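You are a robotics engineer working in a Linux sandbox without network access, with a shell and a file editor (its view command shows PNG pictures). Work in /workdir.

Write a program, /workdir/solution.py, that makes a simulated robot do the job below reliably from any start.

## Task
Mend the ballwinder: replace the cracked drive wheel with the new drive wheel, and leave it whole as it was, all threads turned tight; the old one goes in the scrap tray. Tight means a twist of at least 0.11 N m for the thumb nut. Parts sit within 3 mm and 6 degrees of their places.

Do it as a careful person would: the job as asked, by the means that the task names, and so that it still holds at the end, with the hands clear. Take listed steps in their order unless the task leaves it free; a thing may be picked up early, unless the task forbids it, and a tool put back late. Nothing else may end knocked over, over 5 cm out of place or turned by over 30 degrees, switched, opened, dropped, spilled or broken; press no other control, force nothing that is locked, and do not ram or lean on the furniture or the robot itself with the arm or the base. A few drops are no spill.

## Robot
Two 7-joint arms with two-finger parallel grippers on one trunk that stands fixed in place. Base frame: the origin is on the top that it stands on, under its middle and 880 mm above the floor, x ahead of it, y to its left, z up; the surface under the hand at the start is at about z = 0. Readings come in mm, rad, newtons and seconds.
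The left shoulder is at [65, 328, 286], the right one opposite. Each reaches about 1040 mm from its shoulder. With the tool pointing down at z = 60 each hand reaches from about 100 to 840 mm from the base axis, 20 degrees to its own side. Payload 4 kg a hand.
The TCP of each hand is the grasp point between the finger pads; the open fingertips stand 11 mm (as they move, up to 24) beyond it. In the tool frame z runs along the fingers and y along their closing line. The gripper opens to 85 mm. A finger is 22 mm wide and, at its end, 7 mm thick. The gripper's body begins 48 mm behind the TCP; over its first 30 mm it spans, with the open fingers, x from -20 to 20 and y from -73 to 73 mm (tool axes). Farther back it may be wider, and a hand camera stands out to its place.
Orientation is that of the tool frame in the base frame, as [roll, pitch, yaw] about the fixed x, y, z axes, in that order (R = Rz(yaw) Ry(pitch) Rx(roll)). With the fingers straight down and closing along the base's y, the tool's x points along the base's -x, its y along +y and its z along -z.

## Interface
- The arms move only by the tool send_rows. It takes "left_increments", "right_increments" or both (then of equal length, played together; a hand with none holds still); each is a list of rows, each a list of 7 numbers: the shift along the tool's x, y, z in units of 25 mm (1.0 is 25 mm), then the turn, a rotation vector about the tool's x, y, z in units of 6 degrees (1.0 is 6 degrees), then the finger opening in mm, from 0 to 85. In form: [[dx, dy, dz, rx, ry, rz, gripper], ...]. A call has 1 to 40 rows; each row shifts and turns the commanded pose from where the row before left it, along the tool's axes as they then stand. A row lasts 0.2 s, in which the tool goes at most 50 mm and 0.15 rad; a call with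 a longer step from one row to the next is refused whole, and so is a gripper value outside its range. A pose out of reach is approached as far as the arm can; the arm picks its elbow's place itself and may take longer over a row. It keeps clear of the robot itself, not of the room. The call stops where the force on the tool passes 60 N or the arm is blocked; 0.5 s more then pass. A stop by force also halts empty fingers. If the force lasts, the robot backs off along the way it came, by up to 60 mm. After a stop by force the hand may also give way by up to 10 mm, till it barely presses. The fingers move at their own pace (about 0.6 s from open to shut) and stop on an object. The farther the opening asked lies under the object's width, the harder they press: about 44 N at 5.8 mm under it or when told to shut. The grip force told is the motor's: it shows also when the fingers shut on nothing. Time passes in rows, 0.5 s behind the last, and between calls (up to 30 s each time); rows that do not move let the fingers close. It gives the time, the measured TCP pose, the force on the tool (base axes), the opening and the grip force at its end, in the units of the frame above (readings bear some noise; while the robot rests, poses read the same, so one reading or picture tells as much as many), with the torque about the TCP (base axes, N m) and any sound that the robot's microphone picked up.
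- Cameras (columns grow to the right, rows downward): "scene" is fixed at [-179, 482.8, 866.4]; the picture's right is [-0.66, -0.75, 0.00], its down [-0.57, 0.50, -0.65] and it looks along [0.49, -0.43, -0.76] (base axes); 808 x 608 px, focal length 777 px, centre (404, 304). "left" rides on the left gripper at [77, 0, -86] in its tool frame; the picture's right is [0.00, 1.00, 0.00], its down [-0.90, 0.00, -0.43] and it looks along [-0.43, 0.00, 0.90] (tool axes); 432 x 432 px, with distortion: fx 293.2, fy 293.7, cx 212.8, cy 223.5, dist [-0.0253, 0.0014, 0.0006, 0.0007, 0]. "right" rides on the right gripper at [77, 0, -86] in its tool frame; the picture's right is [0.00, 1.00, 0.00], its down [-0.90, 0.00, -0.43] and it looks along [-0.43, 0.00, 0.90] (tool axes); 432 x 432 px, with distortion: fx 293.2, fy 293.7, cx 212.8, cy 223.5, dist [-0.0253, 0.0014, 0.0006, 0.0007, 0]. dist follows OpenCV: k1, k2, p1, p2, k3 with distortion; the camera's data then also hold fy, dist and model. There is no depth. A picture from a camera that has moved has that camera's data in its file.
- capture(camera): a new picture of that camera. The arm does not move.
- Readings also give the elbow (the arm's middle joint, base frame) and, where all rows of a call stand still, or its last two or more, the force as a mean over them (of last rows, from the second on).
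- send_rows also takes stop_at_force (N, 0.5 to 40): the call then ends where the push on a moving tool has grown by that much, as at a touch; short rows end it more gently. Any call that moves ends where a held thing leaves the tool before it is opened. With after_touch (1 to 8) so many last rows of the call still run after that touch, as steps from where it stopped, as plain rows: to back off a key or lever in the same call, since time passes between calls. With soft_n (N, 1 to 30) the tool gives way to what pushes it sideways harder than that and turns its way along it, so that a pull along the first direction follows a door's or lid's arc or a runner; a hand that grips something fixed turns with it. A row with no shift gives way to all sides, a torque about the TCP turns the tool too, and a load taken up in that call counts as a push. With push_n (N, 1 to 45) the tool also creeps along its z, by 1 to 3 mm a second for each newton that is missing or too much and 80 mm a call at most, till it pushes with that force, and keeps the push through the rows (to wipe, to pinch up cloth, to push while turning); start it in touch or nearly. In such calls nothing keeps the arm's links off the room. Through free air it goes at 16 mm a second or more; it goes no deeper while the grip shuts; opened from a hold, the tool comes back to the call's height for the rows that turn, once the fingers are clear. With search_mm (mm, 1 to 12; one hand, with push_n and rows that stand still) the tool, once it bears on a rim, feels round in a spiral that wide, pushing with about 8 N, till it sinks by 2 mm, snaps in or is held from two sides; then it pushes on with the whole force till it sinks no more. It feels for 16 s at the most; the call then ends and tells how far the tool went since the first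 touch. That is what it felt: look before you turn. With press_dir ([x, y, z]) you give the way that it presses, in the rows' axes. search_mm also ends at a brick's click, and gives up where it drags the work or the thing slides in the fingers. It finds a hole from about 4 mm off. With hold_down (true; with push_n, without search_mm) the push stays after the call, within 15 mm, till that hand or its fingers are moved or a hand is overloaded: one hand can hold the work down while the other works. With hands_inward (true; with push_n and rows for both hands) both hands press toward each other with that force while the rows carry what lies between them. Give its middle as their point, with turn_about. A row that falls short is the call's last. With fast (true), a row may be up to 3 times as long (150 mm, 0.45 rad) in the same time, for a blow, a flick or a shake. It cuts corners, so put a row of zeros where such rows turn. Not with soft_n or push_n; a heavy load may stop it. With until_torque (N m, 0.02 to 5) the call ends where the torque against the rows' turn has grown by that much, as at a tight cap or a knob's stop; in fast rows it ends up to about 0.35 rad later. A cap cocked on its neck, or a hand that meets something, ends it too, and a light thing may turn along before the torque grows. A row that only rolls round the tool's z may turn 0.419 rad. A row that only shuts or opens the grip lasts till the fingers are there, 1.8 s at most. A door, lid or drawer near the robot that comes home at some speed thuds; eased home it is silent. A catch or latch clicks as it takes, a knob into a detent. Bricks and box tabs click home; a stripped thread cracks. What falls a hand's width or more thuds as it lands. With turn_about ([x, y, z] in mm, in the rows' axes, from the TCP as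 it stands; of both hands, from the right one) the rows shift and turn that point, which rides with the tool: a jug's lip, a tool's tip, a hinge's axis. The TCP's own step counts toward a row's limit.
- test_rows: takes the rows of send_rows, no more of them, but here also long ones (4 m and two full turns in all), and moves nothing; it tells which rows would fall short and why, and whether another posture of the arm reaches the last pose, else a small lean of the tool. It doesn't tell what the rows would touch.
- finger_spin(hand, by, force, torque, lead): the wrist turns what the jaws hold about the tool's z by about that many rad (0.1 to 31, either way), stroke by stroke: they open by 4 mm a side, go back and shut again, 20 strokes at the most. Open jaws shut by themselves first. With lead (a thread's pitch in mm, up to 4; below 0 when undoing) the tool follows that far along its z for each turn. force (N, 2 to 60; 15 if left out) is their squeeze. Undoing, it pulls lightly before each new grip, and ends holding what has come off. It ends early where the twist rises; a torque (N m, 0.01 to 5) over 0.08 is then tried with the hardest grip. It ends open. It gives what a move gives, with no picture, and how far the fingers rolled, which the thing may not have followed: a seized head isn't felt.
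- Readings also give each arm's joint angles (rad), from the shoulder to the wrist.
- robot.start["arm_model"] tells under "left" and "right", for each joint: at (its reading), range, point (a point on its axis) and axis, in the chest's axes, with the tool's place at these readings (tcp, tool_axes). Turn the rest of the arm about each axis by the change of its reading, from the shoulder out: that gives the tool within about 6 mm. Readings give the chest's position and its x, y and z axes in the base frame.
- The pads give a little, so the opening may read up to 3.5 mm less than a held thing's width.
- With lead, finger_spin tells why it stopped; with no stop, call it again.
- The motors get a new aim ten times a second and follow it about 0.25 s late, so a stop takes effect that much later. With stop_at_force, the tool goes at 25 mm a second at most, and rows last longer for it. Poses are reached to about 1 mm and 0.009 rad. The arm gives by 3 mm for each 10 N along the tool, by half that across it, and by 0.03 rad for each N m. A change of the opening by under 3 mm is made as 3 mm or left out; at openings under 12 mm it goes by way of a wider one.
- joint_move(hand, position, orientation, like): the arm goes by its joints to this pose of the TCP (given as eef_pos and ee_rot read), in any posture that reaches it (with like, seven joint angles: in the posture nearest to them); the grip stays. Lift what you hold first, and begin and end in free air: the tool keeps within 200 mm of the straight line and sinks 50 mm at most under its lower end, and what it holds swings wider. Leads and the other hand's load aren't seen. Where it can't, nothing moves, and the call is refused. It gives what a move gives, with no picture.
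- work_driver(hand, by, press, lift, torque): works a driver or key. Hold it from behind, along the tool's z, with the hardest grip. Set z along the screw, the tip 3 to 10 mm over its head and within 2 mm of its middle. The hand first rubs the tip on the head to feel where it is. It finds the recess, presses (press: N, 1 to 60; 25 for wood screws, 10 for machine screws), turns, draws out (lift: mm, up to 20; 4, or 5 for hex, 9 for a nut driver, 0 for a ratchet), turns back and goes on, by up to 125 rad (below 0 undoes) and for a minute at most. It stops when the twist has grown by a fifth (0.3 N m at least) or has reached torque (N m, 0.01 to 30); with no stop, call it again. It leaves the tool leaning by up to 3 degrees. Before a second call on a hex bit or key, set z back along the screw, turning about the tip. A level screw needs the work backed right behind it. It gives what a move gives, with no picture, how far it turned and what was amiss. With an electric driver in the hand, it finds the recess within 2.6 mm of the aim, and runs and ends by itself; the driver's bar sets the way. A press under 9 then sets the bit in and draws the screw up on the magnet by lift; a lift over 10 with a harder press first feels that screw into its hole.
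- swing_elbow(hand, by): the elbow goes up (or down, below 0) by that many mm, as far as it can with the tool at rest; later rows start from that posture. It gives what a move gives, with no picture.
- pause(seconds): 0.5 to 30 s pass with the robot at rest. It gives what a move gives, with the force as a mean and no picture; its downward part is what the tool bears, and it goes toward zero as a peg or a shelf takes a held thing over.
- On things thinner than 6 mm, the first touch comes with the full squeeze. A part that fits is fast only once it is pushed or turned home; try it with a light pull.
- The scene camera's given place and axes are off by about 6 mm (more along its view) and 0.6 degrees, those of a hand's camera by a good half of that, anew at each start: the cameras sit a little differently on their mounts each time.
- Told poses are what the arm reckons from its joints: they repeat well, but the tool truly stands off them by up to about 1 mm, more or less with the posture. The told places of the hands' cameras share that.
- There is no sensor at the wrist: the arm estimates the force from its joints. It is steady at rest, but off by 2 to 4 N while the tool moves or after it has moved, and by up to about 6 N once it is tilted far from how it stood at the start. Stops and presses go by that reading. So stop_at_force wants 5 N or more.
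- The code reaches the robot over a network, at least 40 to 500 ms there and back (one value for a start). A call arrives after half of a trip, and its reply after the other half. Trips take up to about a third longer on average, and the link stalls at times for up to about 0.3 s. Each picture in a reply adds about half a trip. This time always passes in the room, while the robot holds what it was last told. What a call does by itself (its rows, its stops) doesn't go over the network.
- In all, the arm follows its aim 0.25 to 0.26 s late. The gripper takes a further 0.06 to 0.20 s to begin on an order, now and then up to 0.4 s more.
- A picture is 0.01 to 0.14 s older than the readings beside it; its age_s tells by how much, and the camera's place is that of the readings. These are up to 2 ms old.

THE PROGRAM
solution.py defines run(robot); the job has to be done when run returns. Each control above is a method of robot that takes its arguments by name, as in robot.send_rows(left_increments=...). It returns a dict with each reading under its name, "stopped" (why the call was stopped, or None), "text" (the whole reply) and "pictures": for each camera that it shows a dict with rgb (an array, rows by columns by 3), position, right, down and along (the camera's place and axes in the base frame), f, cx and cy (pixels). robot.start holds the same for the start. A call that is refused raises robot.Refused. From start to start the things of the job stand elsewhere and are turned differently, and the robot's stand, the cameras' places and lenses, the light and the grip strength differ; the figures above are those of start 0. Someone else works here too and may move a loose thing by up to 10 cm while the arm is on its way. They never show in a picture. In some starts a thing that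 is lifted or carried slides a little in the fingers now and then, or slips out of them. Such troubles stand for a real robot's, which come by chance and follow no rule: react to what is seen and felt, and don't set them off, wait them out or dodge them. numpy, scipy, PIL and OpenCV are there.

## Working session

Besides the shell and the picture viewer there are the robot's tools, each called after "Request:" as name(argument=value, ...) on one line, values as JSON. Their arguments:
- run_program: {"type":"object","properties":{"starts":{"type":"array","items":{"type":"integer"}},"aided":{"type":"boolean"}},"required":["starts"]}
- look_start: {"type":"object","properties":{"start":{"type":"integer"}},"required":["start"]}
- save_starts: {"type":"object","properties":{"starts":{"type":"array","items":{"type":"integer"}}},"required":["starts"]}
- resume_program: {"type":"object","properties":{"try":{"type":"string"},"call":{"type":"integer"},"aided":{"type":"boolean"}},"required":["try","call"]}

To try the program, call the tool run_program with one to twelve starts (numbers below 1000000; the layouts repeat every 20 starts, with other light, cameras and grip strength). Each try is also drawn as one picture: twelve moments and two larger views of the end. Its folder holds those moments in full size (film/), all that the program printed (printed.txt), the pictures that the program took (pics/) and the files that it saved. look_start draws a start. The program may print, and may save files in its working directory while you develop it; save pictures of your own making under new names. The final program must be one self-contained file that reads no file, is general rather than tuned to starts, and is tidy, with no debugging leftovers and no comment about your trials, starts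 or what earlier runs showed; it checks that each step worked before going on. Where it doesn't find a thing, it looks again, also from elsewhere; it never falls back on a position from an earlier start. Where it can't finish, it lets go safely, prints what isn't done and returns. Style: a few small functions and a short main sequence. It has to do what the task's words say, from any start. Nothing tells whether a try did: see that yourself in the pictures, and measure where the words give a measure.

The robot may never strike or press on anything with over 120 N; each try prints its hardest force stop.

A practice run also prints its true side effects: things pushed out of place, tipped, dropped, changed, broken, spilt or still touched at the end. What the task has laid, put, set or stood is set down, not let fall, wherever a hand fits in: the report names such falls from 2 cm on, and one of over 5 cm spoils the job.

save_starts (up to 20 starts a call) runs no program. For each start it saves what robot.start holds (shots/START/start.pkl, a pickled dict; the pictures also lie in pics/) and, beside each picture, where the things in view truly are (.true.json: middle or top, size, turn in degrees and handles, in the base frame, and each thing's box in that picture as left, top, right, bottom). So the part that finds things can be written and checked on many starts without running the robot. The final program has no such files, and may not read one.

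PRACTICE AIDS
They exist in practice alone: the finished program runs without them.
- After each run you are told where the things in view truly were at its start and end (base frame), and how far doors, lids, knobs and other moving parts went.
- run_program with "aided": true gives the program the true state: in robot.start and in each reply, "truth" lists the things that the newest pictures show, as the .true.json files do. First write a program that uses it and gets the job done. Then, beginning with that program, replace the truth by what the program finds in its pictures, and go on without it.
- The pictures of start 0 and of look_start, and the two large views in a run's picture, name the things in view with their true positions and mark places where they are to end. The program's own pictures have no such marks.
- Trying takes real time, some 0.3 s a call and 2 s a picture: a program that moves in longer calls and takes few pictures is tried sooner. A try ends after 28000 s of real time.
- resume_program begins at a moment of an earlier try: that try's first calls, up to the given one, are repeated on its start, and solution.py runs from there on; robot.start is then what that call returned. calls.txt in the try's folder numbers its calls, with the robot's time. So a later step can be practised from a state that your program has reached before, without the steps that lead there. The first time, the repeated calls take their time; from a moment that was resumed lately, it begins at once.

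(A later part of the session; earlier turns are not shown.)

```bash
cd /workdir; ls; cat lib0.py; cat ex8.py; ls runs; ls runs/014_start1; head -50 runs/014_start1/printed.txt
```

```text
ex1.py
ex2.py
ex3.py
ex4.py
ex5.py
ex6.py
ex7.py
ex8.py
lib0.py
mont.py
my
pics
runs
shots
solution.py
start0
summ.py
import numpy as np, pickle, cv2, time
from scipy.spatial.transform import Rotation as Rot
np.set_printoptions(precision=2, suppress=True, linewidth=160)
def down(yaw_deg, tilt_deg=0.0):
    R = np.diag([-1., 1., -1.])
    return Rot.from_euler('z', yaw_deg, degrees=True).as_matrix() @ R @ Rot.from_euler('y', tilt_deg, degrees=True).as_matrix()
class B:
    def __init__(s, robot):
        s.r = robot; s.last = robot.start; s.grip = {h: min(85., robot.start[h+'_gripper_width']) for h in ('left','right')}; s.n = 0; s.truths = robot.start.get('truth', [])
    def pose(s, h):
        return np.array(s.last[h+'_eef_pos'], float), Rot.from_euler('xyz', s.last[h+'_ee_rot']).as_matrix()
    def rows(s, h, p, R, step=40., turn=0.14, grip=None, p0=None, R0=None):
        if p0 is None: p0, R0 = s.pose(h)
        if R is None: R = R0
        p = np.array(p, float)
        rv = Rot.from_matrix(R0.T @ R).as_rotvec()
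        n = max(1, int(np.ceil(max(np.linalg.norm(p-p0)/step, np.linalg.norm(rv)/turn))))
        out = []
        g = s.grip[h] if grip is None else grip
        s.grip[h] = g
        for i in range(n):
            Ri = R0 @ Rot.from_rotvec(rv*i/n).as_matrix()
            out.append(list(Ri.T @ (p-p0)/n/25) + list(np.degrees(rv/n)/6) + [g])
        return [[float(v) for v in r] for r in out]
    def show(s, h, tag=''):
        l = s.last
        R = s.pose(h)[1]; yaw = np.degrees(np.arctan2(-R[1,0], -R[0,0]))
        print(tag, 't', l['time'], h[0], l[h+'_eef_pos'], 'yaw %.1f'%yaw, np.degrees(R[:2,2]), 'F', l[h+'_contact_force'], 'T', l[h+'_ft_torque'], 'w', l[h+'_gripper_width'], l[h+'_gripper_force'], l['stopped'] or '')
    def send(s, h, rows, **kw):
        for i in range(0, len(rows), 40):
            s.last = s.r.send_rows(**{h+'_increments': rows[i:i+40]}, **kw)
            if s.last['stopped']: break
        s.show(h)
        extra = [l for l in s.last['text'].split('\n') if not l.startswith(('left_','right_','chest','time','right joints','left joints'))]
        if extra: print('   ', extra)
        return s.last
    def go(s, h, p, R=None, step=40., turn=0.14, grip=None, **kw):
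        return s.send(h, s.rows(h, p, R, step, turn, grip), **kw)
    def fingers(s, h, g, n=1):
        s.grip[h] = g
        return s.send(h, [[0,0,0,0,0,0,g]]*n)
    def cap(s, cam, name):
        r = s.r.capture(camera=cam); r = dict(s.last, **r); s.truths = r.get('truth', [])
        pic = r['pictures'][cam]
        pickle.dump(r, open(f'{name}.pkl','wb'))
        return pic
    def truth(s, name):
        for t in s.last.get('truth', []) or s.r.start['truth']:
            if t['name']==name and 'centre' in t: return np.array(t['centre'])
    def call(s, name, h, **kw):
        s.last = getattr(s.r, name)(hand=h, **kw) if name!='pause' else s.r.pause(**kw)
        s.show(h, name)
        extra = [l for l in s.last['text'].split('\n') if not l.startswith(('left_','right_','chest','time'))]
        print('   ', extra)
        return s.last
    def tr(s, names=('nut','crank','cone','bridge','wheel','base')):
        for t in s.truths:
            if any(n in t['name'] for n in names) and 'centre' in t and 'emb' not in t['name']: print('     T', t['name'], t['centre'], t.get('yaw'), t.get('tilt'), t.get('foot_top_z'))

    def path(s, h, pts, **kw):
        p0, R0 = s.pose(h); rows = []
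        for q in pts:
            p, R = q[0], q[1]
            o = q[2] if len(q) > 2 else {}
            if R is None: R = R0
            if p is None: p = p0
            rows += s.rows(h, p, R, p0=p0, R0=R0, **o)
            p0, R0 = np.array(p, float), R
        return s.send(h, rows, **kw)
def run(robot):
    b = B(robot)
    Z=lambda z: np.array([0,0,z])
    known={}
    def upd():
        for t in b.last.get('truth',[])+b.truths:
            if 'centre' in t: known[t['name']]=t
    def T(n):
        return np.array(known[n]['centre'])
    def cap(h, name, held=None):
        b.cap(h,name); 
        for t in b.truths:
            if 'centre' in t:
                if t['name'] in known and t['name']!=held and np.linalg.norm(T(t['name'])-t['centre'])>5: print('MOVED',t['name'],T(t['name']),t['centre'],known[t['name']].get('yaw'),t.get('yaw'),b.last['time'])
                known[t['name']]=t
        if held:
            p,R=b.pose(h); print('  held',name,held,R.T@(T(held)-p),known[held]['yaw'],known[held]['tilt'],'z',T(held)[2],'w',b.last[h+'_gripper_width'],b.last[h+'_gripper_force'],b.last['stopped'] or '')
    b.show=lambda h,tag='': None
    upd()
    def jm(h,p,R,like):
        try:
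            b.last=robot.joint_move(hand=h,position=[float(v) for v in p],orientation=[float(v) for v in Rot.from_matrix(R).as_euler('xyz')],like=like)
        except robot.Refused as e: print('refused',h,e)
        print('jm',b.last['time'],b.last[h+'_joint angles'],b.last[h+'_eef_pos'])
    jm('left',[340,450,330],down(70,20),[-0.4,0.2,0,1.6,0,1.3,2.2])
    jm('right',[280,0,340],down(-90,25),[1.0,0.3,0,1.5,0,1.3,0.6])
    cap('right','s_r'); cap('left','s_l')
    sp=T('cracked drive wheel')*[1,1,0]
    H='right'
    for i,(d,z,yaw) in enumerate([((20,-10),215,-25),((0,10),230,-90),((-10,-10),205,-153)]):
        b.go(H,sp+[d[0],d[1],z],down(yaw),step=49,turn=0.149); cap(H,'cal%d'%i)
    c=sp+[0,77,0]; n='winder cone'
    b.path(H,[(c+Z(215),down(-110),dict(grip=50)),(c+Z(140),None,dict(step=30))])
    b.fingers(H,0); cap(H,'cone0',n)
    b.go(H,c+Z(185),None,step=10); cap(H,'cone1',n)
    pk=sp+[145,-140,0]
    b.path(H,[(c+Z(200),None),(sp+[145,77,200],None)]); cap(H,'cone2',n)
    b.go(H,pk+Z(95),None); cap(H,'cone3',n)
    b.go(H,pk+Z(72),None,step=6,stop_at_force=6); cap(H,'cone4',n)
    b.path(H,[(None,None,dict(grip=55)),(pk+Z(170),None)]); cap(H,'cone5')
    b.go(H,sp+[60,-200,250],down(-90,10),step=49); cap(H,'tray')
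    H='left'; n='drive wheel'
    def leftpose(w):
        d=w[:2]-[60,330]; r=np.linalg.norm(d); az=np.degrees(np.arctan2(d[1],d[0]))
        return az+45, (0 if r>265 else min(28,np.degrees(np.arcsin(min(1,(265-r)/230)))))
    w=T(n)*[1,1,0]; yaw,tilt=leftpose(w)
    b.go(H,w+[0,30,190],down(yaw+90,tilt*0),step=49,turn=0.149,grip=50); cap(H,'lcal0')
    w=T(n)*[1,1,0]; yaw,tilt=leftpose(w)
    b.go(H,w+[10,0,130],down(yaw,tilt),step=49,turn=0.149); cap(H,'lcal1')
    w=T(n)*[1,1,0]; yaw,tilt=leftpose(w); R=down(yaw,tilt)
    g=w+Z(27)-R[:,2]*23
    b.path(H,[(g+Z(45),R),(g,None,dict(step=15))]); cap(H,'w0',n); print('at',b.pose(H)[0]-g,tilt,b.last['left_joint angles'])
    b.fingers(H,0); cap(H,'w1',n)
    b.go(H,g+Z(60),None,step=20); cap(H,'w2',n)
    q=sp+[145,130,0]+g-w
    b.go(H,q+Z(60),down(60,tilt)); cap(H,'w3',n)
    b.go(H,q+Z(8),None); b.go(H,q-Z(6),None,step=6,stop_at_force=6); cap(H,'w4',n)
    b.path(H,[(None,None,dict(grip=50)),(q+Z(90),None)]); cap(H,'w5')
    print(b.last['left_joint angles'], b.last['right_joint angles'])
002_start0
003_start0
004_start0
005_start0
006_start0
007_start0
008_start0
009_start0
010_start0
011_start0
012_start0
013_start0
014_start1
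014_start14
014_start2
014_start5
cal0.pkl
cal1.pkl
cal2.pkl
calls.txt
cone0.pkl
cone1.pkl
cone2.pkl
cone3.pkl
cone4.pkl
cone5.pkl
film
film.png
lcal0.pkl
lcal1.pkl
pics
printed.txt
s_l.pkl
s_r.pkl
solution.py
tray.pkl
w0.pkl
w1.pkl
w2.pkl
w3.pkl
w4.pkl
w5.pkl
jm 15.6 [-0.6, 0.194, 0.009, 1.628, -0.197, 1.609, 2.548] [340.4, 449.9, 329.6]
jm 20.2 [0.956, -0.021, 0.223, 1.868, -0.374, 1.021, 0.99] [280.2, 0.4, 340.3]
MOVED pattern weight [570. 650.  23.] [570.0, 570.0, 23.0] 90.0 90.0 20.2
MOVED pattern weight [570. 570.  23.] [570.0, 650.0, 23.0] 90.0 90.0 20.2
MOVED pattern weight [570. 650.  23.] [570.0, 570.0, 23.0] 90.0 90.0 20.2
MOVED pattern weight [570. 570.  23.] [570.0, 650.0, 23.0] 90.0 90.0 20.2
MOVED pattern weight [570. 650.  23.] [570.0, 570.0, 23.0] 90.0 90.0 22.9
MOVED pattern weight [570. 570.  23.] [570.0, 650.0, 23.0] 90.0 90.0 22.9
MOVED pattern weight [570. 650.  23.] [570.0, 570.0, 23.0] 90.0 90.0 25.3
MOVED pattern weight [570. 570.  23.] [570.0, 650.0, 23.0] 90.0 90.0 25.3
MOVED pattern weight [570. 650.  23.] [570.0, 570.0, 23.0] 90.0 90.0 27.7
MOVED pattern weight [570. 570.  23.] [570.0, 650.0, 23.0] 90.0 90.0 27.7
MOVED pattern weight [570. 650.  23.] [570.0, 570.0, 23.0] 90.0 90.0 31.9
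MOVED pattern weight [570. 570.  23.] [570.0, 650.0, 23.0] 90.0 90.0 31.9
  held cone0 winder cone [-0.14  0.35 21.8 ] -90.0 0 z 119.0 w 28.7 31.6 
    ['heard: pop']
MOVED pattern weight [570. 650.  23.] [570.0, 570.0, 23.0] 90.0 90.0 33.7
MOVED pattern weight [570. 570.  23.] [570.0, 650.0, 23.0] 90.0 90.0 33.7
  held cone1 winder cone [-0.2   0.48 20.8 ] -90.0 0 z 164.0 w 28.7 31.7 
MOVED pattern weight [570. 650.  23.] [570.0, 570.0, 23.0] 90.0 90.0 35.6
MOVED pattern weight [570. 570.  23.] [570.0, 650.0, 23.0] 90.0 90.0 35.6
  held cone2 winder cone [-0.84  0.18 21.2 ] -90.0 0 z 178.0 w 28.7 31.5 
MOVED pattern weight [570. 650.  23.] [570.0, 570.0, 23.0] 90.0 90.0 37.9
MOVED pattern weight [570. 570.  23.] [570.0, 650.0, 23.0] 90.0 90.0 37.9
  held cone3 winder cone [-0.72 -0.08 21.4 ] -90.0 0 z 74.0 w 28.7 31.6 
    ["stopped in row 4 (right hand): the force on the tool changed by as much as was asked; the commanded pose now lies on the row's line, as far along as the tool got"]
MOVED pattern weight [570. 650.  23.] [570.0, 570.0, 23.0] 90.0 90.0 39.8
  held cone4 winder cone [-0.56  0.17 21.7 ] -90.0 0 z 57.0 w 28.7 31.8 stopped in row 4 (right hand): the force on the tool changed by as much as was asked; the commanded pose now lies on the row's line, as far along as the tool got
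MOVED pattern weight [570. 570.  23.] [570.0, 650.0, 23.0] 90.0 90.0 50.7
  held w0 drive wheel [-0.1  -0.76 24.96] 161.0 0 z 25.0 w 50.5 0.1 
at [-0.32  0.66 -0.07] 13.446012789393802 [-0.56, 0.506, -0.166, 2.407, -0.115, 0.435, 2.646]
MOVED pattern weight [570. 650.  23.] [570.0, 570.0, 23.0] 90.0 90.0 52.6
MOVED pattern weight [570. 570.  23.] [570.0, 650.0, 23.0] 90.0 90.0 52.6
  held w1 drive wheel [-0.06 -0.66 25.58] 162.0 0 z 25.0 w 28.7 31.6 
MOVED pattern weight [570. 650.  23.] [570.0, 570.0, 23.0] 90.0 90.0 53.9
MOVED pattern weight [570. 570.  23.] [570.0, 650.0, 23.0] 90.0 90.0 53.9
  held w2 drive wheel [-0.92 -0.49 25.58] 162.0 0 z 84.0 w 28.7 31.0 
MOVED pattern weight [570. 650.  23.] [570.0, 570.0, 23.0] 90.0 90.0 56.3
  held w3 drive wheel [ 0.75 -0.57 25.52] 164.0 0 z 85.0 w 28.7 31.5 
    ["stopped in row 3 (left hand): the force on the tool changed by as much as was asked; the commanded pose now lies on the row's line, as far along as the tool got"]
  held w4 drive wheel [-0.32 -1.14 25.45] 164.0 0 z 25.0 w 28.7 31.5 stopped in row 3 (left hand): the force on the tool changed by as much as was asked; the commanded pose now lies on the row's line, as far along as the tool got
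[-0.206, 0.335, -0.265, 2.143, -0.176, 0.791, 2.18] [1.005, 0.03, 0.225, 2.046, -0.159, 0.951, 0.878]
```

```bash
cd /workdir; for s in 1 2 5 14; do grep -h '^jm' runs/014_start$s/printed.txt; done; cat > pm.py <<'EOF'
import sys,pickle,cv2,numpy as np
# pm.py out scale cols pkl...
out,sc,cols=sys.argv[1],float(sys.argv[2]),int(sys.argv[3])
ims=[]
for f in sys.argv[4:]:
    d=pickle.load(open(f,'rb'))
    for cam,p in d['pictures'].items():
        im=cv2.cvtColor(np.asarray(p['rgb']).astype(np.uint8),cv2.COLOR_RGB2BGR)
        im=cv2.resize(im,(int(432*sc),int(432*sc)),interpolation=cv2.INTER_CUBIC)
        cv2.putText(im,f.split('runs/')[-1][:-4],(4,14),0,0.45,(0,255,255),1)
        ims.append(im)
while len(ims)%cols: ims.append(np.zeros_like(ims[0]))
cv2.imwrite(out,np.vstack([np.hstack(ims[i:i+cols]) for i in range(0,len(ims),cols)]))
EOF
python3 pm.py my/m1.png 1 4 runs/014_start{1,2,5,14}/s_r.pkl runs/014_start{1,2,5,14}/cal1.pkl runs/014_start{1,2,5,14}/s_l.pkl
```

```text
jm 15.6 [-0.6, 0.194, 0.009, 1.628, -0.197, 1.609, 2.548] [340.4, 449.9, 329.6]
jm 20.2 [0.956, -0.021, 0.223, 1.868, -0.374, 1.021, 0.99] [280.2, 0.4, 340.3]
jm 3.0 [-0.686, 0.194, -0.089, 1.63, -0.188, 1.602, 2.534] [339.9, 450.1, 329.7]
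jm 14.4 [1.082, -0.021, 0.34, 1.868, -0.361, 1.023, 0.976] [280.2, 0.8, 340.2]
jm 8.3 [-0.59, 0.19, 0.024, 1.632, -0.201, 1.606, 2.557] [339.8, 450.4, 329.8]
jm 13.2 [0.724, -0.014, -0.005, 1.862, -0.38, 1.025, 1.0] [279.8, 0.2, 340.1]
jm 15.3 [-0.658, 0.195, -0.061, 1.627, -0.188, 1.606, 2.534] [340.2, 450.1, 330.0]
jm 20.2 [0.935, -0.021, 0.199, 1.869, -0.37, 1.019, 0.984] [279.8, -0.2, 339.7]
```

View /workdir/my/m1.png

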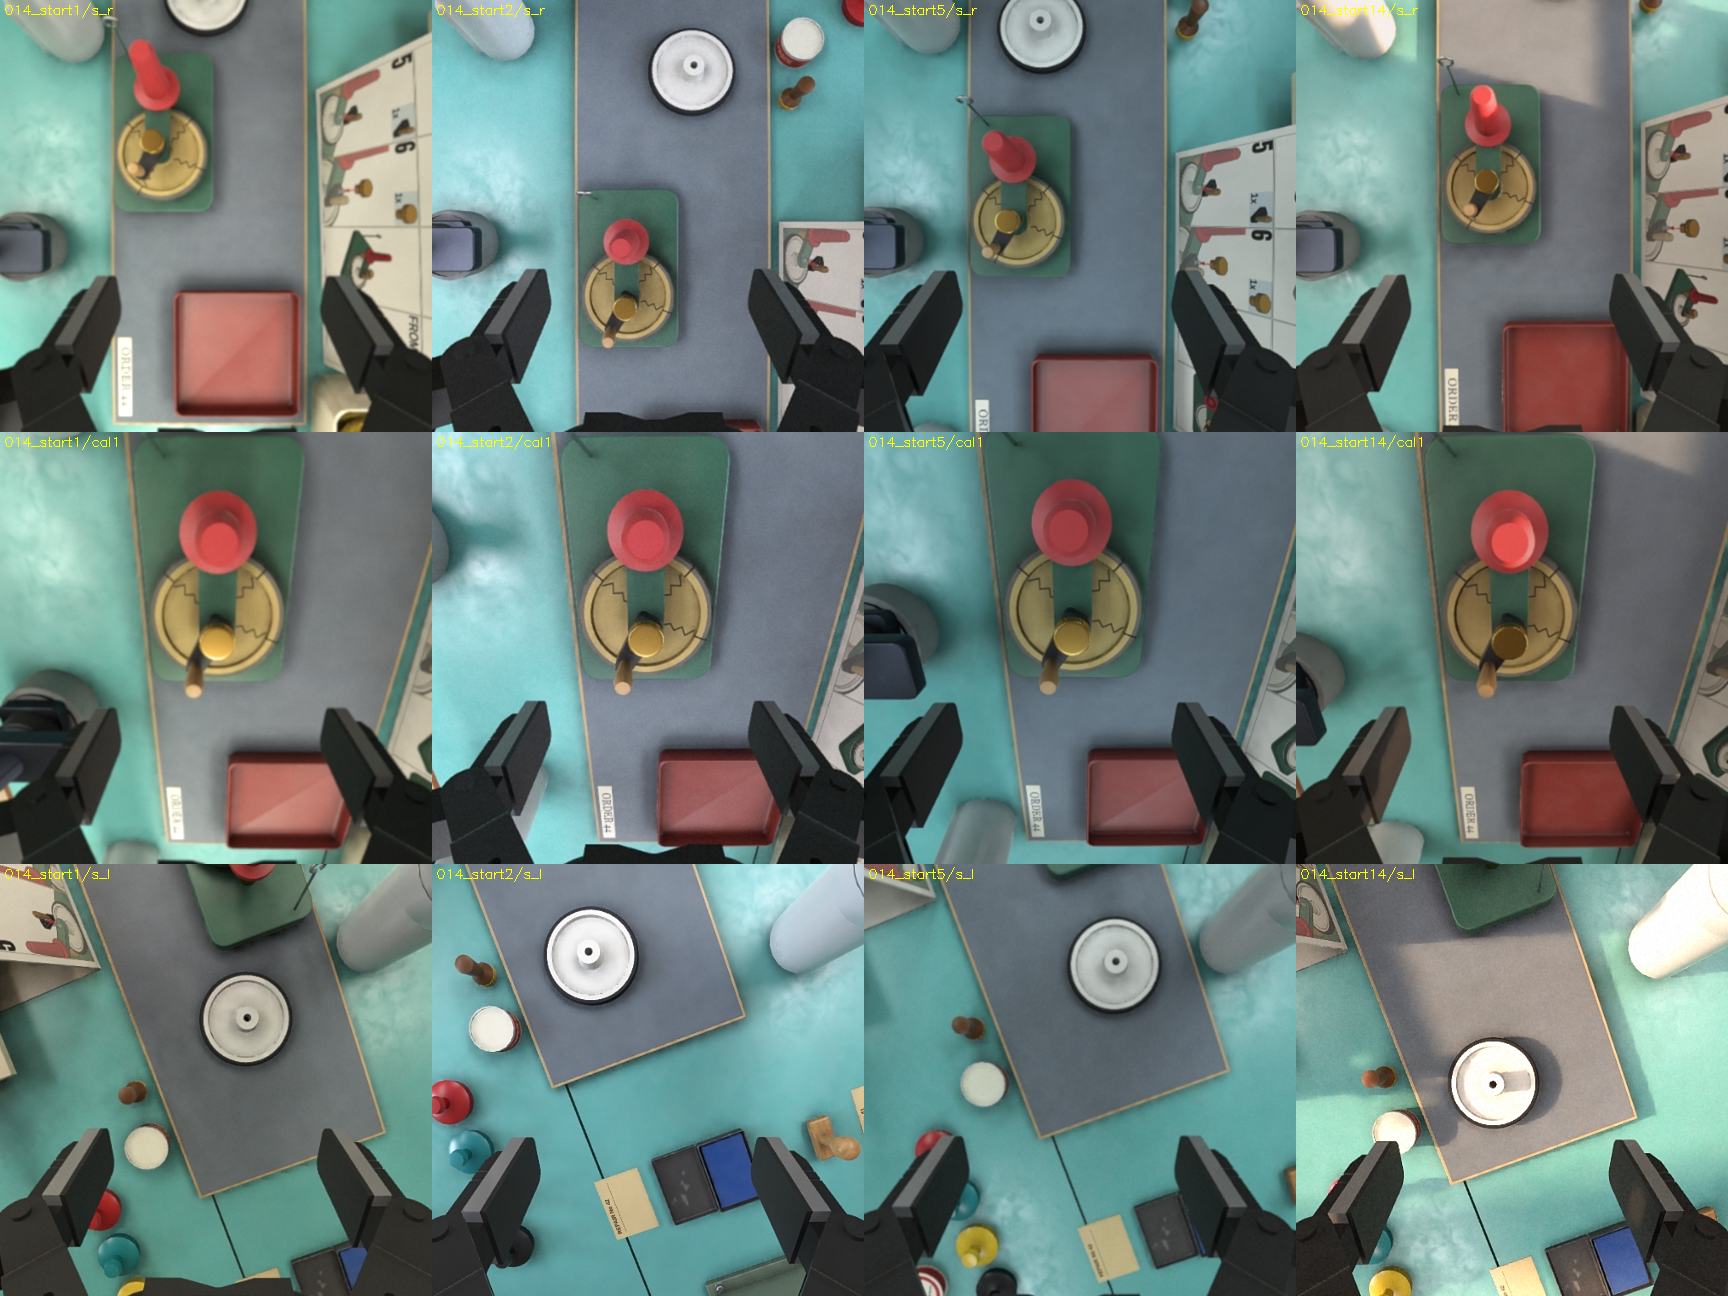

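```bash
cd /workdir; python3 pm.py my/m1.png 1 4 runs/014_start14/{cal0,cal2,cone0,cone1,cone4,cone5,lcal0,lcal1,w0,w2,w3,w5}.pkl; python3 pm.py my/m2.png 1 4 runs/009_start0/c{00,01,02,03,04,05,06,07,08,09,10,11}.pkl
```

```text
(no output)
```

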